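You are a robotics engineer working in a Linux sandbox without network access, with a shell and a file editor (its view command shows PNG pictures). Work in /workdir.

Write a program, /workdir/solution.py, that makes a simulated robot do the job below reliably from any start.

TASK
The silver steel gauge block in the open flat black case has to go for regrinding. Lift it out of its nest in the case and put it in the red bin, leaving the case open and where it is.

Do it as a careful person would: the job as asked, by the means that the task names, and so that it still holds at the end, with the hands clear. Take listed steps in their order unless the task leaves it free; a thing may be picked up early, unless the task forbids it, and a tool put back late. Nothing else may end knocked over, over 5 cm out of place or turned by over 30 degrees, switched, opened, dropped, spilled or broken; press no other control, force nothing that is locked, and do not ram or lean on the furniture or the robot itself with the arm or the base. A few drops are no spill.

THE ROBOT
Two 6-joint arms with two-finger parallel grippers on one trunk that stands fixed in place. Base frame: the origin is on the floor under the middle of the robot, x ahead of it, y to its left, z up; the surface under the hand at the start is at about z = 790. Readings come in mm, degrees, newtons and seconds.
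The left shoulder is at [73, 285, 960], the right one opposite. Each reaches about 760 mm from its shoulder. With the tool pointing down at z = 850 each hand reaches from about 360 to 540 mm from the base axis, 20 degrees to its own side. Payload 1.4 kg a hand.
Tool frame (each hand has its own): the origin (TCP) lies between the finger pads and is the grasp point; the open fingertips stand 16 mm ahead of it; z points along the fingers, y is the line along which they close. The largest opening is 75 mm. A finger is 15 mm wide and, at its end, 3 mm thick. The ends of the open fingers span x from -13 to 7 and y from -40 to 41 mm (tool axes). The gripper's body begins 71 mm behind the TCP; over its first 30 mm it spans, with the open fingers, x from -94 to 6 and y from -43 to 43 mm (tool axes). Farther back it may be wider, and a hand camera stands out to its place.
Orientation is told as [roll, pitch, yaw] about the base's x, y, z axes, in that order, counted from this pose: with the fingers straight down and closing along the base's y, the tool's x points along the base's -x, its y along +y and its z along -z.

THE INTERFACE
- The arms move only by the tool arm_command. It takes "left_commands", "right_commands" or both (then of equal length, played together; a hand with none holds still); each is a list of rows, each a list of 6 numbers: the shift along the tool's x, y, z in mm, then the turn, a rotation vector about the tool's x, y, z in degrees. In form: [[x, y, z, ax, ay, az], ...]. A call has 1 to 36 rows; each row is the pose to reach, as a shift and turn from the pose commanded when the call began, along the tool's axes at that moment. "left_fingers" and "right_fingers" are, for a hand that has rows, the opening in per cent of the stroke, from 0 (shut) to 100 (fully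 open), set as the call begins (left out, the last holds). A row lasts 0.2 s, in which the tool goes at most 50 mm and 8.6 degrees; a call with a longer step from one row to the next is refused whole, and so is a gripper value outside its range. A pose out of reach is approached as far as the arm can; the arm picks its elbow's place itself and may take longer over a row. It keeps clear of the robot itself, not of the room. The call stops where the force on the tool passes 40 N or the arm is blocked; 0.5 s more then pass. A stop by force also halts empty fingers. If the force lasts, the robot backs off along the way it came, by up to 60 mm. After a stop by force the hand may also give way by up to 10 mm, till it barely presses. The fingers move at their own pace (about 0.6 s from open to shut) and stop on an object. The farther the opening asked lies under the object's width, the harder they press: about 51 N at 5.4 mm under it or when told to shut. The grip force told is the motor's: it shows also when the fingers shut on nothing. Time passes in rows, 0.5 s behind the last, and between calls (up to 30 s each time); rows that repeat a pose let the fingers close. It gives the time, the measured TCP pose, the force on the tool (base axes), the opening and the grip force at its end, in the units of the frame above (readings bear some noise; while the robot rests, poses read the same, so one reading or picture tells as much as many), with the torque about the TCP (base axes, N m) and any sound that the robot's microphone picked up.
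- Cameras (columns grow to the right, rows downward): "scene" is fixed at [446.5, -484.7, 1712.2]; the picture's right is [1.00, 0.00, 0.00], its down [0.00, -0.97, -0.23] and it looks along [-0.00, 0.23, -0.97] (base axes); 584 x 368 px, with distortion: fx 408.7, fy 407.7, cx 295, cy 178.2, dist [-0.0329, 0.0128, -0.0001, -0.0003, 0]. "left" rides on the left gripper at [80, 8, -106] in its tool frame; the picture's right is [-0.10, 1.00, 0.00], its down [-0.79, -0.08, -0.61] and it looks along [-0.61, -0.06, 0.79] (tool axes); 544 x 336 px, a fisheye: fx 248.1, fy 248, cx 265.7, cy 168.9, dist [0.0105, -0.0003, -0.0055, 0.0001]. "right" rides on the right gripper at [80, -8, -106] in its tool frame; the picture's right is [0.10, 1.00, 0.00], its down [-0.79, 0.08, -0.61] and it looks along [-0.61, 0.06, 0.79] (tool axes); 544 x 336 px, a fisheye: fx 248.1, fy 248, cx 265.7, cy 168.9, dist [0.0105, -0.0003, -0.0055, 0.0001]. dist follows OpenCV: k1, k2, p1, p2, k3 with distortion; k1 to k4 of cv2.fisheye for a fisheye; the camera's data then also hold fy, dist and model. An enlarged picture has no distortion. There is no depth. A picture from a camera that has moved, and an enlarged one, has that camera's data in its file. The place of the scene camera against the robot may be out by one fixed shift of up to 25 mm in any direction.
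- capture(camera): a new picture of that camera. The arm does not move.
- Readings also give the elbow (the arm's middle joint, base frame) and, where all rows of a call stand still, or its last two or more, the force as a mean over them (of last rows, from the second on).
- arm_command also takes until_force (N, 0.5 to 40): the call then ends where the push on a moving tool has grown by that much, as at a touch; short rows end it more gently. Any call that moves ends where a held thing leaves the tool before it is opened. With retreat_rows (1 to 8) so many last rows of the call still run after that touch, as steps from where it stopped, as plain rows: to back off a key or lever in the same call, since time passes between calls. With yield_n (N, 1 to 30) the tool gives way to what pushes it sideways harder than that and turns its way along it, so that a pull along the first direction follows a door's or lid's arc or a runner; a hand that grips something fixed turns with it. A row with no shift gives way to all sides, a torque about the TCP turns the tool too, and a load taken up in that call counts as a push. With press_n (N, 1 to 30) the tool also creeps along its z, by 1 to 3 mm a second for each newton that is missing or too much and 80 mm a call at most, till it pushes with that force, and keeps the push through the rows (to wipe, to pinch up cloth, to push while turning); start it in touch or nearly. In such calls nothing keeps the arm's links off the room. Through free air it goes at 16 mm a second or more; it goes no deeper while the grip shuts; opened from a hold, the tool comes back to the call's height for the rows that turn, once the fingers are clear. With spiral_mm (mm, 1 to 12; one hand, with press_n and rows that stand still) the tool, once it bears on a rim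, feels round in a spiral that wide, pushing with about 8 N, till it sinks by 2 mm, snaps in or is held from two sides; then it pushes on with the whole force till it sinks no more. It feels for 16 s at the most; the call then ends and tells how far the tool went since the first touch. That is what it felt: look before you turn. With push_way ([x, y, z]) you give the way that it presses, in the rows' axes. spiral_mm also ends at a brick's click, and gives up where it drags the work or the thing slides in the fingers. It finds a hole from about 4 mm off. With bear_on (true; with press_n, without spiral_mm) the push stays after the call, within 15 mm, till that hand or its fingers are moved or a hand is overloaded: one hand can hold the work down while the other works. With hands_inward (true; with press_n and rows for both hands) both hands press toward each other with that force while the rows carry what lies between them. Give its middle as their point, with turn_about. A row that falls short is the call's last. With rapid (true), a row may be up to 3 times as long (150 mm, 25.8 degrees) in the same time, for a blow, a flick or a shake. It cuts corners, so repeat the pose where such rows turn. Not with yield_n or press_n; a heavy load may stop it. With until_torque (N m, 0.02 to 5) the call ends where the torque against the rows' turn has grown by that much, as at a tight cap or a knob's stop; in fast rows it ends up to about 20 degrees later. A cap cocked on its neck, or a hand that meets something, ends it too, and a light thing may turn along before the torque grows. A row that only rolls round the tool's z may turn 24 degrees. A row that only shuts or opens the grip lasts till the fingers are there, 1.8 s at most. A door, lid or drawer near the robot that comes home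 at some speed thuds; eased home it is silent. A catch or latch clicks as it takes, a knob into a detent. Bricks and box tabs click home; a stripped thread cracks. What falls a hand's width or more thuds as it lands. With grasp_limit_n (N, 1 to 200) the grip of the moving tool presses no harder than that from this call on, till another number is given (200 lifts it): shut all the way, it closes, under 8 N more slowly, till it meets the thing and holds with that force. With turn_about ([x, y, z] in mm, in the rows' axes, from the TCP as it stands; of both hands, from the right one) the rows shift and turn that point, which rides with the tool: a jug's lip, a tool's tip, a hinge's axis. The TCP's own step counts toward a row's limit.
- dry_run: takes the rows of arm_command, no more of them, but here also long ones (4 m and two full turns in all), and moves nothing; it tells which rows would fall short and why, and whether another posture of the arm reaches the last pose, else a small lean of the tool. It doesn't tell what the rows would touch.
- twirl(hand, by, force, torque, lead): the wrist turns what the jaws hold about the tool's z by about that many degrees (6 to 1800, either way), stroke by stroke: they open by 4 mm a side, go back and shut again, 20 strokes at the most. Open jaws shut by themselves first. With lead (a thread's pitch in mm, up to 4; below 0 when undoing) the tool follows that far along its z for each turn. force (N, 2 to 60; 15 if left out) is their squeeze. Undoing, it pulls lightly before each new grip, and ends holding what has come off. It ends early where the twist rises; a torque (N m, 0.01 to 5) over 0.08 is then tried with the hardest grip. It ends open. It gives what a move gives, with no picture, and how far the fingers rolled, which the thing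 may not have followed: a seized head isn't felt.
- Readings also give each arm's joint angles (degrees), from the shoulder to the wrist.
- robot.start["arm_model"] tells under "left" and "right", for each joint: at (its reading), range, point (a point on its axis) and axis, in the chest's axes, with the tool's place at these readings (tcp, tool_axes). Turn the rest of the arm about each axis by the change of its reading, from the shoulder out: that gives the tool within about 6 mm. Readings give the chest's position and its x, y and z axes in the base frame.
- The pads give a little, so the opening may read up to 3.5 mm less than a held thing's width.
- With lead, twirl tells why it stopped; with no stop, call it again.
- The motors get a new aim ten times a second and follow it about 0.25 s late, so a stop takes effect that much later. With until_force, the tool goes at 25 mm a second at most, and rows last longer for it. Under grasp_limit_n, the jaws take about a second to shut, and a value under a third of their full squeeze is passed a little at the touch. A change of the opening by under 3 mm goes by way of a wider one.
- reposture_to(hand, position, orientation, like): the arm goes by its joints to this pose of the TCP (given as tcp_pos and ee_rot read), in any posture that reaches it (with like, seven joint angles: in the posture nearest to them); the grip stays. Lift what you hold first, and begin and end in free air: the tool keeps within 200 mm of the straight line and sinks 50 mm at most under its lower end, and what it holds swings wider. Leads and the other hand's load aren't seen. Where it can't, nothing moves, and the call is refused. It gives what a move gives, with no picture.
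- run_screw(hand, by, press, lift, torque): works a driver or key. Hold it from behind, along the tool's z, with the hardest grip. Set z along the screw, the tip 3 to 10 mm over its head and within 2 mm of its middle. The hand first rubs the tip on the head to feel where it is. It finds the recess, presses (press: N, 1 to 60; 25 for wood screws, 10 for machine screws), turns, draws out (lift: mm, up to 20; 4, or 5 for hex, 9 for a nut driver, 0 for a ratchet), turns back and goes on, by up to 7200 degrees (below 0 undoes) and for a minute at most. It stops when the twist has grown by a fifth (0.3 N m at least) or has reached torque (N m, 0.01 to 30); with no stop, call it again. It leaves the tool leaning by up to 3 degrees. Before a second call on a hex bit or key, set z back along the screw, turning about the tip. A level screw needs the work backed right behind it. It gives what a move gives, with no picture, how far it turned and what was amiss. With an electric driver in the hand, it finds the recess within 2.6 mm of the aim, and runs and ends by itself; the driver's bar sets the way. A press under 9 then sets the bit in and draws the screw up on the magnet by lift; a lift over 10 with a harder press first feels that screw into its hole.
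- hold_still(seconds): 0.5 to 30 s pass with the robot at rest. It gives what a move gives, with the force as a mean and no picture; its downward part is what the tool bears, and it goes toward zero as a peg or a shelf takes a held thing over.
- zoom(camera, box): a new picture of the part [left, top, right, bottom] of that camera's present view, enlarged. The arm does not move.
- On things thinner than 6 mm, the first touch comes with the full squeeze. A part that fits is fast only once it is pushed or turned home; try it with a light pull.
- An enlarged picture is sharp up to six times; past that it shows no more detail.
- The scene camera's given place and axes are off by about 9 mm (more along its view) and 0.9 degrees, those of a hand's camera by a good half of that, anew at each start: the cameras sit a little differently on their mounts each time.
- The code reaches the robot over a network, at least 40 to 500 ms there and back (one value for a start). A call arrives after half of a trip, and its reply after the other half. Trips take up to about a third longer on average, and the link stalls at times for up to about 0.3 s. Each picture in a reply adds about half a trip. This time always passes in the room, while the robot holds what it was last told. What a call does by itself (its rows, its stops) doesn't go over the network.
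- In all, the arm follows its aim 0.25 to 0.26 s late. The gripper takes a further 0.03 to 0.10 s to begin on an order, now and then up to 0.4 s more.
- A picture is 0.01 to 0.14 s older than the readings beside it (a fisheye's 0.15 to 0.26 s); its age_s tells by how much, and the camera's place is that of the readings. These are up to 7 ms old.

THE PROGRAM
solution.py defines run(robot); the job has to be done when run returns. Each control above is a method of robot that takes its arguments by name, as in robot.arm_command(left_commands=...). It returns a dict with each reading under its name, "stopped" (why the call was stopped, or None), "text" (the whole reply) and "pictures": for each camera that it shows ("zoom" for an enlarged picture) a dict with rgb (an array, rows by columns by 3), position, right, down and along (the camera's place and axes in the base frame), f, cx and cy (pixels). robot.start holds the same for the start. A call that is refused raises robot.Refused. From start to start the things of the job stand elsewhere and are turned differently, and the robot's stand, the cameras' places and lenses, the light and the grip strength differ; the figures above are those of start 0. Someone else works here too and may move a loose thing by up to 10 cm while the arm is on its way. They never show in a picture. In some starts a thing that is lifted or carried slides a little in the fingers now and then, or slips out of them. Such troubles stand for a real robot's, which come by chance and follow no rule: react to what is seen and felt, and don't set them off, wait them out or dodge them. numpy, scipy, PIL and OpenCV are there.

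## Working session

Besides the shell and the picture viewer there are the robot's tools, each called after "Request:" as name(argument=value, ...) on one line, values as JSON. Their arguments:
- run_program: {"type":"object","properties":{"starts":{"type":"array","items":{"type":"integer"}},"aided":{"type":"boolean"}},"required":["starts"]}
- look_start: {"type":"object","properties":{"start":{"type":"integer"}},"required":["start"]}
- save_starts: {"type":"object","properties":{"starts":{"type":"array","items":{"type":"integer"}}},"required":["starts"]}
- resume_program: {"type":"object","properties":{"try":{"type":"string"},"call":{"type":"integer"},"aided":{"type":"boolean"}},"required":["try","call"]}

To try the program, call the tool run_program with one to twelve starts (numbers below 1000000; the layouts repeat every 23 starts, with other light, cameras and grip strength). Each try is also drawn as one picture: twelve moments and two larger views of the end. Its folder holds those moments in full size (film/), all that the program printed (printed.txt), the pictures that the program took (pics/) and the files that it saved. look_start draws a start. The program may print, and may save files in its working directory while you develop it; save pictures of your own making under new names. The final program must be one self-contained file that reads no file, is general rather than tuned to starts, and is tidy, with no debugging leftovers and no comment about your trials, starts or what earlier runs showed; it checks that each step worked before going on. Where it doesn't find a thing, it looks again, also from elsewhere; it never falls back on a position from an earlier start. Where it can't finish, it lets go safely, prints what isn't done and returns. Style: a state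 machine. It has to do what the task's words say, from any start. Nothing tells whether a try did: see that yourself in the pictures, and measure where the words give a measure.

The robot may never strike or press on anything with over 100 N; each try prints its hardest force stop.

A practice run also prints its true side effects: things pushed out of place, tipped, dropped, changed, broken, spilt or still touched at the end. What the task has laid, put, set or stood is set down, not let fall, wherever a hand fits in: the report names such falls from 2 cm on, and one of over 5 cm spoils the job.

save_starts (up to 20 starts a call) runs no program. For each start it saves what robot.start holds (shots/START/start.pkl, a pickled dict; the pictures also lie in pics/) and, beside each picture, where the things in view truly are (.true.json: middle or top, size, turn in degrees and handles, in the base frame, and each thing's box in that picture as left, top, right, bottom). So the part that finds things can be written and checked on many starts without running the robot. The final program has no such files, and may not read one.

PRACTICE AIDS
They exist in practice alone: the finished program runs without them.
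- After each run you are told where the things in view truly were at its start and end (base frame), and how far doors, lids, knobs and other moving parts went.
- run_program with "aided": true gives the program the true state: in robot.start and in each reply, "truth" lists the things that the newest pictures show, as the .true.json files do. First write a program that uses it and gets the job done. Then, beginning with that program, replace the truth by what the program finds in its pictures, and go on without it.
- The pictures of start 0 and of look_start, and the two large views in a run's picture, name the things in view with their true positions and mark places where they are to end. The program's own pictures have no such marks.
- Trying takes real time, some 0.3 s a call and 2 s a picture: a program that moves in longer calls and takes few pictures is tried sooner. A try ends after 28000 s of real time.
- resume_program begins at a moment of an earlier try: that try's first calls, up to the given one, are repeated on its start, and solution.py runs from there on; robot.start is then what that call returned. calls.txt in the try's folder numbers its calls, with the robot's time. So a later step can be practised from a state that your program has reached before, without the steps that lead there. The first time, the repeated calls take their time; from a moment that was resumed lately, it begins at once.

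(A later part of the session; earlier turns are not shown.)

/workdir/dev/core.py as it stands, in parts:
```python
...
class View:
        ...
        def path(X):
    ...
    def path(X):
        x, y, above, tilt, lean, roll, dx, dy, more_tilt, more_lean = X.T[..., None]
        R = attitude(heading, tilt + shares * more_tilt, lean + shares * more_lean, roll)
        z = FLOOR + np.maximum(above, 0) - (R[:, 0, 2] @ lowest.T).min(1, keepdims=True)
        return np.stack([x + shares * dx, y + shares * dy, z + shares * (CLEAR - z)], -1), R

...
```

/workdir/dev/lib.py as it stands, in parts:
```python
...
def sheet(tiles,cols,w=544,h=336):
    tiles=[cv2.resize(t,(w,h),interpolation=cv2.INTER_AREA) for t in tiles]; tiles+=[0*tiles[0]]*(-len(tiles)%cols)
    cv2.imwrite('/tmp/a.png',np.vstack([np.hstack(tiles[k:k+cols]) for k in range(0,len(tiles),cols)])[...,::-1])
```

Request:
run_program(starts=[25,32,36,37,38,39,40,41,42,43,44,45], aided=true)

```text
start 25: the program ran to its end; ended at 85 s after 52 calls; force stops 0; side effects: none; picture: runs/021_start25/film.png
truly, at the start (base frame, mm): gauge block middle [600.0, -168.0, 798.0], turned -90.0 degrees; rework bin top [516.0, -450.0, 794.0], turned -159.0 degrees; rework bin middle [516.0, -450.0, 852.0], turned -159.0 degrees; gauge case middle [600.0, -130.0, 796.0], turned -90.0 degrees; gauge case lid middle [662.0, -130.0, 846.0], turned to 110.0 degrees (shut 0.0, open 110.0)
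truly, at the end (base frame, mm): gauge block middle [511.0, -447.0, 798.0], turned -158.0 degrees; rework bin top [516.0, -450.0, 794.0], turned -159.0 degrees; rework bin middle [516.0, -450.0, 852.0], turned -159.0 degrees; gauge case middle [600.0, -131.0, 796.0], turned -90.0 degrees; gauge case lid middle [662.0, -131.0, 846.0], turned to 110.0 degrees (shut 0.0, open 110.0)
truly, parts that move: gauge case lid turns from 0 (shut) to 110 (open) degrees: 110 at the start, 110 to 110 on the way, 110 at the end; bit case lid turns from 0 (shut) to 110 (open) degrees: -0 at the start, -0 to -0 on the way, -0 at the end
clear_left_arm survey calibrate view_bin view_case view_block plan approach grip lift enter_bin set_down verify check_case rest report
done: the gauge block lies in the red bin, and the case is open in its place

start 32: the program ran to its end; ended at 210 s after 114 calls; force stops 0; side effects: black case was to be left alone; picture: runs/021_start32/film.png
truly, at the start (base frame, mm): gauge block middle [600.0, -118.0, 798.0], turned -90.0 degrees; rework bin top [558.0, -457.0, 794.0], turned 171.0 degrees; rework bin middle [558.0, -457.0, 852.0], turned 171.0 degrees; gauge case middle [600.0, -80.0, 796.0], turned -90.0 degrees; gauge case lid middle [662.0, -80.0, 846.0], turned to 110.0 degrees (shut 0.0, open 110.0)
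truly, at the end (base frame, mm): gauge block middle [595.0, -130.0, 798.0], turned -93.0 degrees; rework bin top [558.0, -458.0, 794.0], turned 171.0 degrees; rework bin middle [558.0, -458.0, 852.0], turned 171.0 degrees
truly, parts that move: gauge case lid turns from 0 (shut) to 110 (open) degrees: 110 at the start, 110 to 110 on the way, 110 at the end; bit case lid turns from 0 (shut) to 110 (open) degrees: -0 at the start, -0 to -0 on the way, -0 at the end
clear_left_arm survey calibrate view_bin view_case view_block plan approach grip lift verify view_block plan approach grip lift enter_bin view_bin survey view_bin survey view_bin survey view_bin survey survey survey survey view_bin survey view_bin survey view_bin survey view_bin survey survey survey put_back rest report
the block has slipped out of the fingers
not done: no progress at the step 'survey'

start 36: the program ran to its end; ended at 86 s after 52 calls; force stops 0; side effects: none; picture: runs/021_start36/film.png
truly, at the start (base frame, mm): gauge block middle [550.0, -118.0, 798.0], turned -90.0 degrees; rework bin top [462.0, -440.0, 794.0], turned 133.0 degrees; rework bin middle [462.0, -440.0, 852.0], turned 133.0 degrees; gauge case middle [550.0, -80.0, 796.0], turned -90.0 degrees; gauge case lid middle [612.0, -80.0, 846.0], turned to 110.0 degrees (shut 0.0, open 110.0)
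truly, at the end (base frame, mm): gauge block middle [452.0, -459.0, 798.0], turned -48.0 degrees; rework bin top [462.0, -440.0, 794.0], turned 133.0 degrees; rework bin middle [462.0, -440.0, 852.0], turned 133.0 degrees; gauge case middle [550.0, -80.0, 796.0], turned -90.0 degrees; gauge case lid middle [612.0, -80.0, 846.0], turned to 110.0 degrees (shut 0.0, open 110.0)
truly, parts that move: gauge case lid turns from 0 (shut) to 110 (open) degrees: 110 at the start, 110 to 110 on the way, 110 at the end; bit case lid turns from 0 (shut) to 110 (open) degrees: -0 at the start, -0 to -0 on the way, -0 at the end
clear_left_arm survey calibrate view_bin view_case view_block plan approach grip lift enter_bin set_down verify check_case rest report
done: the gauge block lies in the red bin, and the case is open in its place

start 37: the program ran to its end; ended at 102 s after 71 calls; force stops 0; side effects: none; picture: runs/021_start37/film.png
truly, at the start (base frame, mm): gauge block middle [550.0, -168.0, 798.0], turned -90.0 degrees; rework bin top [509.0, -370.0, 794.0], turned 10.0 degrees; rework bin middle [509.0, -370.0, 852.0], turned 10.0 degrees; gauge case middle [550.0, -130.0, 796.0], turned -90.0 degrees; gauge case lid middle [612.0, -130.0, 846.0], turned to 110.0 degrees (shut 0.0, open 110.0); bit case middle [647.0, -129.0, 813.0], turned -86.0 degrees; bit case lid middle [651.0, -129.0, 805.0], turned to -0.0 degrees (shut 0.0, open 110.0)
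truly, at the end (base frame, mm): gauge block middle [512.0, -371.0, 798.0], turned 11.0 degrees; rework bin top [509.0, -370.0, 794.0], turned 10.0 degrees; rework bin middle [509.0, -370.0, 852.0], turned 10.0 degrees; gauge case middle [550.0, -130.0, 796.0], turned -90.0 degrees; gauge case lid middle [612.0, -130.0, 846.0], turned to 110.0 degrees (shut 0.0, open 110.0); bit case middle [647.0, -129.0, 813.0], turned -86.0 degrees
truly, parts that move: gauge case lid turns from 0 (shut) to 110 (open) degrees: 110 at the start, 110 to 110 on the way, 110 at the end; bit case lid turns from 0 (shut) to 110 (open) degrees: -0 at the start, -0 to -0 on the way, -0 at the end
clear_left_arm survey calibrate view_bin view_case view_block plan approach view_block plan approach grip lift enter_bin set_down verify check_case rest report
done: the gauge block lies in the red bin, and the case is open in its place

start 38: the program ran to its end; ended at 81 s after 56 calls; force stops 0; side effects: none; picture: runs/021_start38/film.png
truly, at the start (base frame, mm): gauge block middle [600.0, -118.0, 798.0], turned -90.0 degrees; rework bin top [544.0, -383.0, 794.0], turned -153.0 degrees; rework bin middle [544.0, -383.0, 852.0], turned -153.0 degrees; gauge case middle [600.0, -80.0, 796.0], turned -90.0 degrees; gauge case lid middle [662.0, -80.0, 846.0], turned to 110.0 degrees (shut 0.0, open 110.0)
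truly, at the end (base frame, mm): gauge block middle [544.0, -372.0, 798.0], turned -153.0 degrees; rework bin top [544.0, -383.0, 794.0], turned -153.0 degrees; rework bin middle [544.0, -383.0, 852.0], turned -153.0 degrees; gauge case middle [600.0, -81.0, 796.0], turned -90.0 degrees
truly, parts that move: gauge case lid turns from 0 (shut) to 110 (open) degrees: 110 at the start, 110 to 110 on the way, 110 at the end; bit case lid turns from 0 (shut) to 110 (open) degrees: -0 at the start, -0 to -0 on the way, -0 at the end
clear_left_arm survey calibrate view_bin view_case view_block plan approach grip lift enter_bin set_down verify check_case rest report
done: the gauge block lies in the red bin, and the case is open in its place

start 39: the program ran to its end; ended at 87 s after 53 calls; force stops 0; side effects: none; picture: runs/021_start39/film.png
truly, at the start (base frame, mm): gauge block middle [600.0, -168.0, 798.0], turned -90.0 degrees; rework bin top [511.0, -361.0, 794.0], turned -104.0 degrees; rework bin middle [511.0, -361.0, 852.0], turned -104.0 degrees; gauge case middle [600.0, -130.0, 796.0], turned -90.0 degrees; gauge case lid middle [662.0, -130.0, 846.0], turned to 110.0 degrees (shut 0.0, open 110.0)
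truly, at the end (base frame, mm): gauge block middle [505.0, -360.0, 798.0], turned -103.0 degrees; rework bin top [511.0, -361.0, 794.0], turned -104.0 degrees; rework bin middle [511.0, -361.0, 852.0], turned -104.0 degrees; gauge case middle [600.0, -130.0, 796.0], turned -90.0 degrees; gauge case lid middle [662.0, -130.0, 846.0], turned to 110.0 degrees (shut 0.0, open 110.0)
truly, parts that move: gauge case lid turns from 0 (shut) to 110 (open) degrees: 110 at the start, 110 to 110 on the way, 110 at the end; bit case lid turns from 0 (shut) to 110 (open) degrees: -0 at the start, -0 to -0 on the way, -0 at the end
clear_left_arm survey calibrate view_bin view_case view_block plan approach grip lift enter_bin set_down verify check_case rest report
done: the gauge block lies in the red bin, and the case is open in its place

start 40: the program ran to its end; ended at 80 s after 52 calls; force stops 0; side effects: none; picture: runs/021_start40/film.png
truly, at the start (base frame, mm): gauge block middle [550.0, -118.0, 798.0], turned -90.0 degrees; rework bin top [485.0, -335.0, 794.0], turned 67.0 degrees; rework bin middle [485.0, -335.0, 852.0], turned 67.0 degrees; gauge case middle [550.0, -80.0, 796.0], turned -90.0 degrees; gauge case lid middle [612.0, -80.0, 846.0], turned to 110.0 degrees (shut 0.0, open 110.0); bit case middle [647.0, -79.0, 813.0], turned -86.0 degrees; bit case lid middle [651.0, -79.0, 805.0], turned to -0.0 degrees (shut 0.0, open 110.0)
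truly, at the end (base frame, mm): gauge block middle [544.0, -359.0, 798.0], turned -113.0 degrees; rework bin top [485.0, -335.0, 794.0], turned 67.0 degrees; rework bin middle [485.0, -335.0, 852.0], turned 67.0 degrees; gauge case middle [550.0, -80.0, 796.0], turned -90.0 degrees; gauge case lid middle [612.0, -80.0, 846.0], turned to 110.0 degrees (shut 0.0, open 110.0)
truly, parts that move: gauge case lid turns from 0 (shut) to 110 (open) degrees: 110 at the start, 110 to 110 on the way, 110 at the end; bit case lid turns from 0 (shut) to 110 (open) degrees: -0 at the start, -0 to -0 on the way, -0 at the end
clear_left_arm survey calibrate view_bin view_case view_block plan approach grip lift enter_bin set_down verify check_case rest report
done: the gauge block lies in the red bin, and the case is open in its place

start 41: the program ran to its end; ended at 89 s after 53 calls; force stops 0; side effects: none; picture: runs/021_start41/film.png
truly, at the start (base frame, mm): gauge block middle [650.0, -118.0, 798.0], turned -90.0 degrees; rework bin top [556.0, -403.0, 794.0], turned -61.0 degrees; rework bin middle [556.0, -403.0, 852.0], turned -61.0 degrees; gauge case middle [650.0, -80.0, 796.0], turned -90.0 degrees; gauge case lid middle [712.0, -80.0, 846.0], turned to 110.0 degrees (shut 0.0, open 110.0)
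truly, at the end (base frame, mm): gauge block middle [542.0, -414.0, 798.0], turned -63.0 degrees; rework bin top [556.0, -403.0, 794.0], turned -61.0 degrees; rework bin middle [556.0, -403.0, 852.0], turned -61.0 degrees
truly, parts that move: gauge case lid turns from 0 (shut) to 110 (open) degrees: 110 at the start, 110 to 110 on the way, 110 at the end; bit case lid turns from 0 (shut) to 110 (open) degrees: -0 at the start, -0 to -0 on the way, -0 at the end
clear_left_arm survey calibrate view_bin view_case view_block plan approach grip lift enter_bin set_down verify check_case rest report
done: the gauge block lies in the red bin, and the case is open in its place

start 42: the program ran to its end; ended at 86 s after 55 calls; force stops 0; side effects: none; picture: runs/021_start42/film.png
truly, at the start (base frame, mm): gauge block middle [600.0, -118.0, 798.0], turned -90.0 degrees; rework bin top [511.0, -300.0, 794.0], turned -41.0 degrees; rework bin middle [511.0, -300.0, 852.0], turned -41.0 degrees; gauge case middle [600.0, -80.0, 796.0], turned -90.0 degrees; gauge case lid middle [662.0, -80.0, 846.0], turned to 110.0 degrees (shut 0.0, open 110.0)
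truly, at the end (base frame, mm): gauge block middle [509.0, -308.0, 798.0], turned -42.0 degrees; rework bin top [511.0, -300.0, 794.0], turned -41.0 degrees; rework bin middle [511.0, -300.0, 852.0], turned -41.0 degrees; gauge case middle [600.0, -80.0, 796.0], turned -90.0 degrees
truly, parts that move: gauge case lid turns from 0 (shut) to 110 (open) degrees: 110 at the start, 110 to 110 on the way, 110 at the end; bit case lid turns from 0 (shut) to 110 (open) degrees: -0 at the start, -0 to -0 on the way, -0 at the end
clear_left_arm survey calibrate view_bin view_case view_block plan approach grip lift enter_bin set_down verify check_case rest report
done: the gauge block lies in the red bin, and the case is open in its place

start 43: the program ran to its end; ended at 83 s after 53 calls; force stops 0; side effects: none; picture: runs/021_start43/film.png
truly, at the start (base frame, mm): gauge block middle [550.0, -118.0, 798.0], turned -90.0 degrees; rework bin top [677.0, -298.0, 794.0], turned -66.0 degrees; gauge case middle [550.0, -80.0, 796.0], turned -90.0 degrees; gauge case lid middle [612.0, -80.0, 846.0], turned to 110.0 degrees (shut 0.0, open 110.0); bit case middle [647.0, -79.0, 813.0], turned -86.0 degrees; bit case lid middle [651.0, -79.0, 805.0], turned to -0.0 degrees (shut 0.0, open 110.0); rework bin middle [677.0, -298.0, 852.0], turned -66.0 degrees
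truly, at the end (base frame, mm): gauge block middle [633.0, -339.0, 798.0], turned -67.0 degrees; rework bin top [677.0, -298.0, 794.0], turned -66.0 degrees; gauge case middle [550.0, -80.0, 796.0], turned -90.0 degrees; rework bin middle [677.0, -298.0, 852.0], turned -66.0 degrees; gauge case lid middle [612.0, -80.0, 846.0], turned to 110.0 degrees (shut 0.0, open 110.0)
truly, parts that move: gauge case lid turns from 0 (shut) to 110 (open) degrees: 110 at the start, 110 to 110 on the way, 110 at the end; bit case lid turns from 0 (shut) to 110 (open) degrees: -0 at the start, -0 to -0 on the way, -0 at the end
clear_left_arm survey calibrate view_bin view_case view_block plan approach grip lift enter_bin set_down verify check_case rest report
done: the gauge block lies in the red bin, and the case is open in its place

start 44: the program ran to its end; ended at 66 s after 53 calls; force stops 0; side effects: none; picture: runs/021_start44/film.png
truly, at the start (base frame, mm): gauge block middle [550.0, -168.0, 798.0], turned -90.0 degrees; rework bin top [578.0, -387.0, 794.0], turned -121.0 degrees; rework bin middle [578.0, -387.0, 852.0], turned -121.0 degrees; gauge case middle [550.0, -130.0, 796.0], turned -90.0 degrees; gauge case lid middle [612.0, -130.0, 846.0], turned to 110.0 degrees (shut 0.0, open 110.0); bit case middle [647.0, -129.0, 813.0], turned -86.0 degrees; bit case lid middle [651.0, -129.0, 805.0], turned to -0.0 degrees (shut 0.0, open 110.0); fuse pack middle [687.0, -122.0, 799.0], turned -88.0 degrees
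truly, at the end (base frame, mm): gauge block middle [565.0, -377.0, 798.0], turned -121.0 degrees; rework bin top [578.0, -387.0, 794.0], turned -121.0 degrees; rework bin middle [578.0, -387.0, 852.0], turned -121.0 degrees; gauge case middle [550.0, -130.0, 796.0], turned -90.0 degrees; gauge case lid middle [612.0, -130.0, 846.0], turned to 110.0 degrees (shut 0.0, open 110.0); bit case middle [647.0, -129.0, 813.0], turned -86.0 degrees
truly, parts that move: gauge case lid turns from 0 (shut) to 110 (open) degrees: 110 at the start, 110 to 110 on the way, 110 at the end; bit case lid turns from 0 (shut) to 110 (open) degrees: -0 at the start, -0 to -0 on the way, -0 at the end
clear_left_arm survey calibrate view_bin view_case view_block plan approach grip lift enter_bin set_down verify check_case rest report
done: the gauge block lies in the red bin, and the case is open in its place

start 45: the program ran to its end; ended at 87 s after 55 calls; force stops 0; side effects: none; picture: runs/021_start45/film.png
truly, at the start (base frame, mm): gauge block middle [550.0, -168.0, 798.0], turned -90.0 degrees; rework bin top [526.0, -410.0, 794.0], turned -103.0 degrees; rework bin middle [526.0, -410.0, 852.0], turned -103.0 degrees; gauge case middle [550.0, -130.0, 796.0], turned -90.0 degrees
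truly, at the end (base frame, mm): gauge block middle [535.0, -411.0, 798.0], turned -104.0 degrees; rework bin top [526.0, -410.0, 794.0], turned -103.0 degrees; rework bin middle [526.0, -410.0, 852.0], turned -103.0 degrees; gauge case middle [550.0, -129.0, 796.0], turned -90.0 degrees; gauge case lid middle [612.0, -129.0, 846.0], turned to 110.0 degrees (shut 0.0, open 110.0); bit case middle [647.0, -129.0, 813.0], turned -86.0 degrees
truly, parts that move: gauge case lid turns from 0 (shut) to 110 (open) degrees: 110 at the start, 110 to 110 on the way, 110 at the end; bit case lid turns from 0 (shut) to 110 (open) degrees: -0 at the start, -0 to -0 on the way, -0 at the end
clear_left_arm survey calibrate view_bin view_case view_block plan approach grip lift enter_bin set_down verify check_case rest report
done: the gauge block lies in the red bin, and the case is open in its place
```

```bash
cd /workdir && grep -h "scene blocks" runs/021*/log.txt | cut -c1-220; sed -n '/ grip$/,$p' runs/021_start32/log.txt | cut -c1-200
```

```text
      scene blocks [((30.0, 9.0, 20.0), array([ -37., -106.,   24.]), 0.41, 26), ((30.0, 9.0, 20.0), array([  42., -106.,   24.]), 0.47, 30), ((30.0, 20.0, 9.0), array([ 6., -7., 14.]), 1.0, 82), ((20.0, 9.0, 30.0), arra
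      scene blocks [((20.0, 9.0, 30.0), array([  46., -119.,   34.]), 0.5, 23), ((30.0, 9.0, 20.0), array([  45., -117.,   24.]), 0.52, 33), ((20.0, 9.0, 30.0), array([ -34., -121.,   34.]), 0.54, 25), ((30.0, 9.0, 20.0)
      scene blocks [((30.0, 9.0, 20.0), array([  25., -112.,   24.]), 0.75, 48), ((30.0, 20.0, 9.0), array([-5., 19., 13.]), 1.0, 82), ((30.0, 9.0, 20.0), array([ -60., -111.,   25.]), 0.56, 36), ((20.0, 9.0, 30.0), arra
      scene blocks [((30.0, 20.0, 9.0), array([ 2., -2., 11.]), 1.0, 82), ((30.0, 9.0, 20.0), array([ 1., -1., 24.]), 0.2, 13), ((20.0, 9.0, 30.0), array([  1., -10.,  34.]), 0.41, 19), ((30.0, 9.0, 20.0), array([ 25., 1
      scene blocks [((30.0, 20.0, 9.0), array([ -5., -12.,  15.]), 1.0, 82), ((30.0, 9.0, 20.0), array([ -5., -15.,  24.]), 0.19, 12), ((30.0, 9.0, 20.0), array([ -43., -111.,   24.]), 0.62, 40), ((20.0, 9.0, 30.0), arra
      scene blocks [((30.0, 20.0, 9.0), array([-1., -6., 17.]), 1.0, 82), ((30.0, 9.0, 20.0), array([-3., -5., 24.]), 0.19, 12), ((20.0, 9.0, 30.0), array([-6.,  4., 34.]), 0.65, 30), ((20.0, 9.0, 30.0), array([ 51., 119
      scene blocks [((30.0, 20.0, 9.0), array([  1., -63.,  14.]), 1.0, 82), ((30.0, 9.0, 20.0), array([  4., -62.,  24.]), 0.17, 11), ((20.0, 9.0, 30.0), array([  7., -74.,  34.]), 0.65, 30), ((20.0, 9.0, 30.0), array([
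      scene blocks [((30.0, 20.0, 9.0), array([  4., -14.,  14.]), 1.0, 82), ((30.0, 9.0, 20.0), array([  6., -14.,  24.]), 0.2, 13), ((20.0, 9.0, 30.0), array([  7., -27.,  34.]), 0.46, 21), ((20.0, 9.0, 30.0), array([-
      scene blocks [((30.0, 20.0, 9.0), array([ 3., -6., 11.]), 1.0, 82), ((30.0, 9.0, 20.0), array([ 4., -6., 24.]), 0.22, 14), ((20.0, 9.0, 30.0), array([  4., -17.,  34.]), 0.41, 19), ((20.0, 9.0, 30.0), array([ -62.,
      scene blocks [((30.0, 20.0, 9.0), array([ 21., -57.,  14.]), 1.0, 82), ((30.0, 9.0, 20.0), array([ 21., -61.,  24.]), 0.2, 13), ((20.0, 9.0, 30.0), array([ 21., -72.,  33.]), 0.65, 30), ((30.0, 9.0, 20.0), array([ 
      scene blocks [((30.0, 20.0, 9.0), array([ -4., -15.,  11.]), 1.0, 82), ((30.0, 9.0, 20.0), array([ -5., -15.,  24.]), 0.22, 14), ((20.0, 9.0, 30.0), array([-5., -7., 34.]), 0.24, 11), ((20.0, 9.0, 30.0), array([  5
      scene blocks [((30.0, 20.0, 9.0), array([-2.,  6., 14.]), 1.0, 82), ((30.0, 9.0, 20.0), array([ -28., -112.,   24.]), 0.89, 57), ((30.0, 9.0, 20.0), array([  46., -111.,   23.]), 0.89, 57), ((30.0, 9.0, 20.0), arra
  33.8 s  grip
      near [-6.7 -0.9 -3.9]
      at [-0.7 -0.5 -1.5 -0.4  0.1 -0. ] [1.1, 0.4, -0.6]
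      TRUTH gauge block ([600.0, -120.0, 799.0], -90.0, 0)
      gap 18.7 20.0
  40.6 s  lift
      TRUTH gauge block ([600.0, -121.0, 819.0], -91.0, 0)
      risen [ 1.7 -0.8 -1.1  0.1 -0.   0. ]
      TRUTH gauge block ([592.0, -132.0, 798.0], -93.0, 0)
      CALL 31 stopped in row 8 (right hand): the held thing left the tool; the commanded pose is now the measured one [] [588.0, -109.6, 977.6] 0.0
the block has slipped out of the fingers
  45.0 s  verify
      scene blocks [((20.0, 9.0, 30.0), array([  46., -119.,   34.]), 0.5, 23), ((30.0, 9.0, 20.0), array([  45., -117.,   24.]), 0.52, 33), ((20.0, 9.0, 30.0), array([ -34., -121.,   34.]), 0.54, 25)
  52.4 s  view_block
      sight [ 599. -118.  793.] bin None case [608.1 -79.4 788.5]
      block (30.0, 20.0, 9.0) False (array([ 600.2, -130.7,  804.4]), 1.0, 82, array([-0.9,  0.7,  1.4,  0.1, -0.5, -2.7]))
  59.0 s  plan
      grasp 12 9.0 50 [ 596. -130.  811.   29.  -11.   15.]
      release 7 22.6 [ 563. -455.  813.    7.  -18.   78.]
  59.0 s  approach
      scene change 0
      case [-2.  -2.8  1.5  0.   1.  -0.1]
      block (30.0, 20.0, 9.0) True (array([ 597.8, -133.1,  805.1]), 0.98, 80, array([-0.6,  0.5,  0.6,  0. , -0.1, -0.5]))
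      scene change 0
      case [-1.6  1.1 -0.3 -0.3 -0.1 -0.4]
      block (30.0, 20.0, 9.0) True (array([ 596.1, -132.3,  805.3]), 1.0, 82, array([ 0.3, -0.4,  0.2, -0. , -0.3,  0.4]))
      case [-1.8  1.9  0.6 -0.4 -0.6 -0.4]
      block (30.0, 20.0, 9.0) True (array([ 594.2, -130.5,  805.3]), 1.0, 82, array([ 0.4, -0.3, -0.9,  0. ,  0.1,  0.4]))
  76.9 s  grip
      near [-7.9 -0.4 -5.8]
      at [-0.3 -0.5 -1.9 -0.1  0.2 -0.1] [-2.9, -1.1, 0.1]
      TRUTH gauge block ([592.0, -132.0, 799.0], -93.0, 0)
      TRUTH gauge case ([604.0, -75.0, 796.0], -93.0, 0)
      gap 21.6 20.0
  88.3 s  lift
      TRUTH gauge block ([588.0, -134.0, 814.0], -93.0, 2)
      TRUTH gauge case ([599.0, -77.0, 810.0], -93.0, 2)
      risen [-2.7 -1.5 -4.6 -0.4  1.1  0.2]
      TRUTH gauge case ([587.0, -71.0, 944.0], -93.0, 2)
  92.6 s  enter_bin
      TRUTH gauge case ([635.0, -460.0, 971.0], 174.0, 19)
      bin [-1.8  0.7  2.8  0.1  0.  -1.2] off [ 1.7  2.5 10.7 -0.1 -0.1  0.7]
      TRUTH gauge case ([631.0, -462.0, 930.0], 172.0, 18)
      TRUTH rework bin ([559.0, -457.0, 854.0], 171.0, 1)
      bin None off [ 1.7  3.7 10.3 -0.  -1.   0.9]
      TRUTH gauge case ([632.0, -464.0, 960.0], 172.0, 18)
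      TRUTH rework bin ([558.0, -458.0, 852.0], 171.0, 0)
 102.7 s  view_bin
      TRUTH gauge case ([510.0, -379.0, 980.0], -108.0, 17)
 107.6 s  survey
      TRUTH gauge case ([281.0, -399.0, 1004.0], -131.0, 28)
      survey [ 542. -438.  790.] [array([685., -45., 790.])]
 111.5 s  view_bin
      TRUTH gauge case ([498.0, -364.0, 999.0], -108.0, 17)
 115.3 s  survey
      TRUTH gauge case ([226.0, -115.0, 1002.0], -58.0, 29)
      survey [ 543. -437.  790.] [array([685., -45., 790.])]
 120.0 s  view_bin
      TRUTH gauge case ([499.0, -358.0, 998.0], -107.0, 17)
      TRUTH gauge case ([499.0, -359.0, 998.0], -107.0, 17)
 124.4 s  survey
      TRUTH gauge case ([487.0, -275.0, 1009.0], -96.0, 11)
      survey [ 567. -455.  790.] [array([685., -45., 790.])]
 127.3 s  view_bin
      TRUTH gauge case ([515.0, -374.0, 991.0], -107.0, 15)
 130.2 s  survey
      TRUTH gauge case ([436.0, -67.0, 1013.0], -67.0, 10)
      TRUTH gauge case ([436.0, -66.0, 1013.0], -67.0, 10)
      survey None [array([685., -45., 790.])]
 134.7 s  survey
      TRUTH gauge case ([460.0, -462.0, 1016.0], -122.0, 9)
      survey None [array([685., -45., 790.])]
 139.7 s  survey
      TRUTH gauge case ([358.0, 65.0, 1011.0], -48.0, 10)
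      survey None [array([685., -45., 790.])]
 145.8 s  survey
      survey [ 542. -439.  790.] [array([685., -45., 790.])]
 145.8 s  view_bin
      TRUTH gauge case ([497.0, -360.0, 999.0], -107.0, 17)
 151.7 s  survey
      TRUTH gauge case ([279.0, -397.0, 1005.0], -132.0, 29)
      survey [ 543. -437.  790.] [array([685., -45., 790.])]
 155.6 s  view_bin
      TRUTH gauge case ([500.0, -364.0, 999.0], -108.0, 17)
 159.4 s  survey
      TRUTH gauge case ([226.0, -115.0, 1003.0], -58.0, 29)
      survey [ 542. -437.  790.] [array([685., -45., 790.])]
 163.9 s  view_bin
      TRUTH gauge case ([499.0, -358.0, 999.0], -107.0, 17)
 168.4 s  survey
      TRUTH gauge case ([487.0, -274.0, 1010.0], -96.0, 11)
      survey [ 567. -456.  790.] [array([685., -45., 790.])]
 171.3 s  view_bin
      TRUTH gauge case ([517.0, -373.0, 990.0], -107.0, 15)
 174.2 s  survey
      TRUTH gauge case ([435.0, -66.0, 1014.0], -67.0, 10)
      survey None [array([685., -45., 790.])]
 178.7 s  survey
      TRUTH gauge case ([463.0, -462.0, 1015.0], -122.0, 9)
      survey None [array([685., -45., 790.])]
 183.8 s  survey
      TRUTH gauge case ([359.0, 66.0, 1012.0], -48.0, 10)
      survey None [array([685., -45., 790.])]
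 189.9 s  put_back
      TRUTH gauge case ([585.0, -65.0, 956.0], -92.0, 3)
      TRUTH gauge block ([584.0, -129.0, 822.0], -93.0, 2)
      TRUTH gauge case ([596.0, -73.0, 816.0], -93.0, 3)
      TRUTH gauge block ([594.0, -130.0, 800.0], -93.0, 0)
      TRUTH gauge case ([606.0, -73.0, 797.0], -93.0, 1)
      TRUTH gauge block ([595.0, -130.0, 799.0], -93.0, 1)
      TRUTH gauge case ([607.0, -73.0, 797.0], -93.0, 0)
      TRUTH gauge block ([595.0, -130.0, 798.0], -93.0, 0)
      TRUTH gauge case ([607.0, -73.0, 796.0], -93.0, 0)
 205.3 s  rest
 209.3 s  report
not done: no progress at the step 'survey'
```

View /workdir/runs/021_start32/film.png

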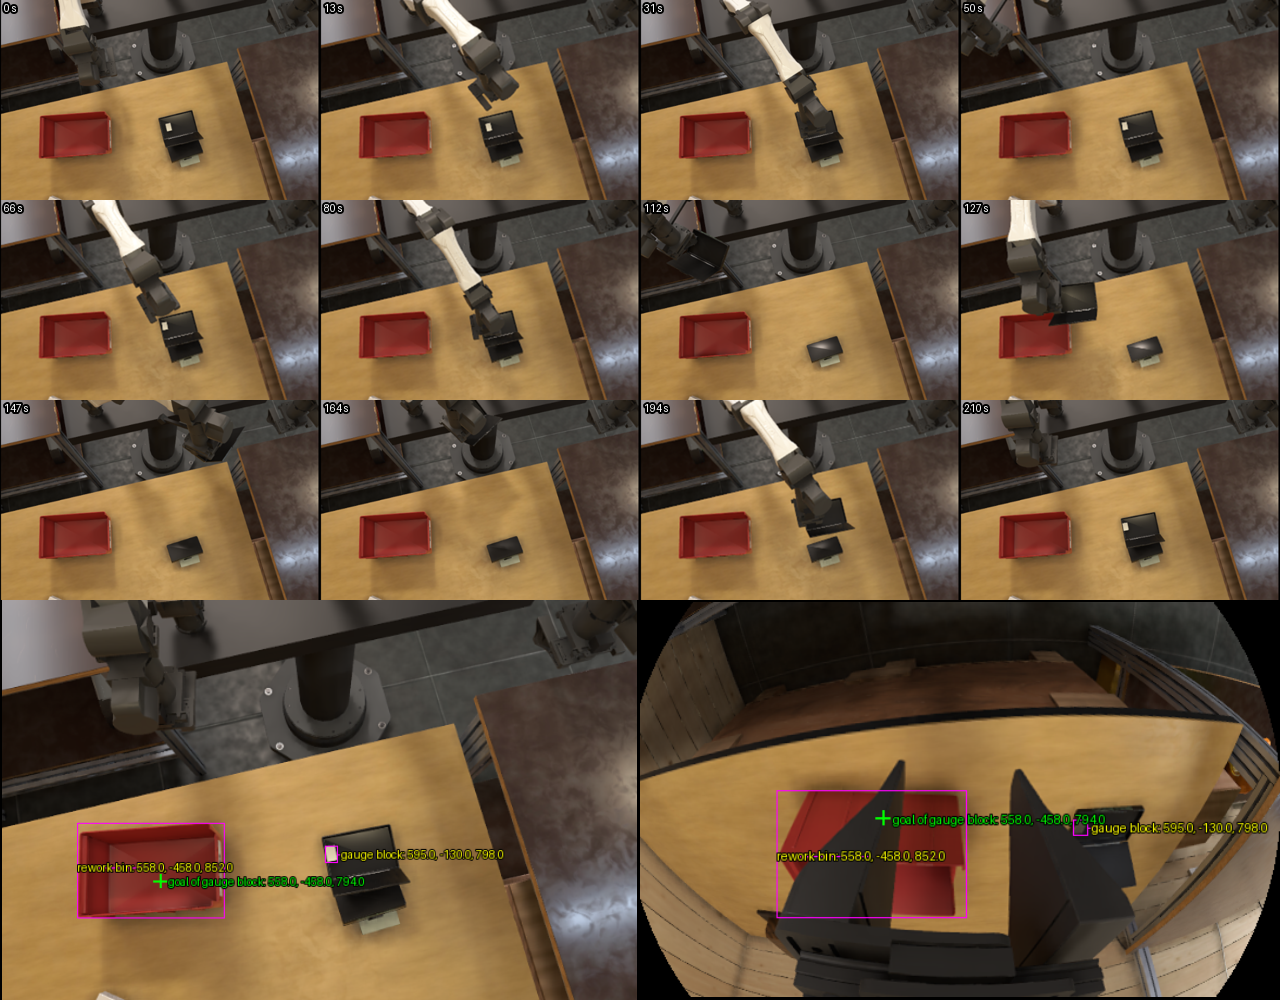

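```bash
cd /workdir
python3 - <<'EOF'
import sys; sys.path.insert(0,'dev')
from lib import *
tiles=[]
for run in sorted(glob.glob('runs/021*')):
    L=pickle.load(open(run+'/log.pkl','rb'))
    for n,k,rep in L:
        if n=='zoom' and k['camera']=='scene': tiles.append(np.array(rep['pictures']['zoom']['rgb'])); print(run,tiles[-1].shape,k)
sheet(tiles,4,400,400)
EOF
```

```text
runs/021_start25 (372, 584, 3) {'camera': 'scene', 'box': [216, 86, 321, 191]}
runs/021_start32 (372, 584, 3) {'camera': 'scene', 'box': [91, 196, 205, 310]}
runs/021_start36 (372, 584, 3) {'camera': 'scene', 'box': [256, 62, 361, 166]}
runs/021_start37 (372, 584, 3) {'camera': 'scene', 'box': [262, 182, 405, 325]}
runs/021_start38 (372, 584, 3) {'camera': 'scene', 'box': [339, 250, 447, 358]}
runs/021_start39 (372, 584, 3) {'camera': 'scene', 'box': [149, 120, 293, 265]}
runs/021_start40 (372, 584, 3) {'camera': 'scene', 'box': [92, 190, 216, 314]}
runs/021_start41 (372, 584, 3) {'camera': 'scene', 'box': [271, 199, 374, 303]}
runs/021_start42 (372, 584, 3) {'camera': 'scene', 'box': [227, 188, 355, 316]}
runs/021_start43 (372, 584, 3) {'camera': 'scene', 'box': [320, 155, 456, 291]}
runs/021_start44 (372, 584, 3) {'camera': 'scene', 'box': [219, 194, 328, 303]}
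runs/021_start45 (372, 584, 3) {'camera': 'scene', 'box': [276, 43, 356, 123]}
```

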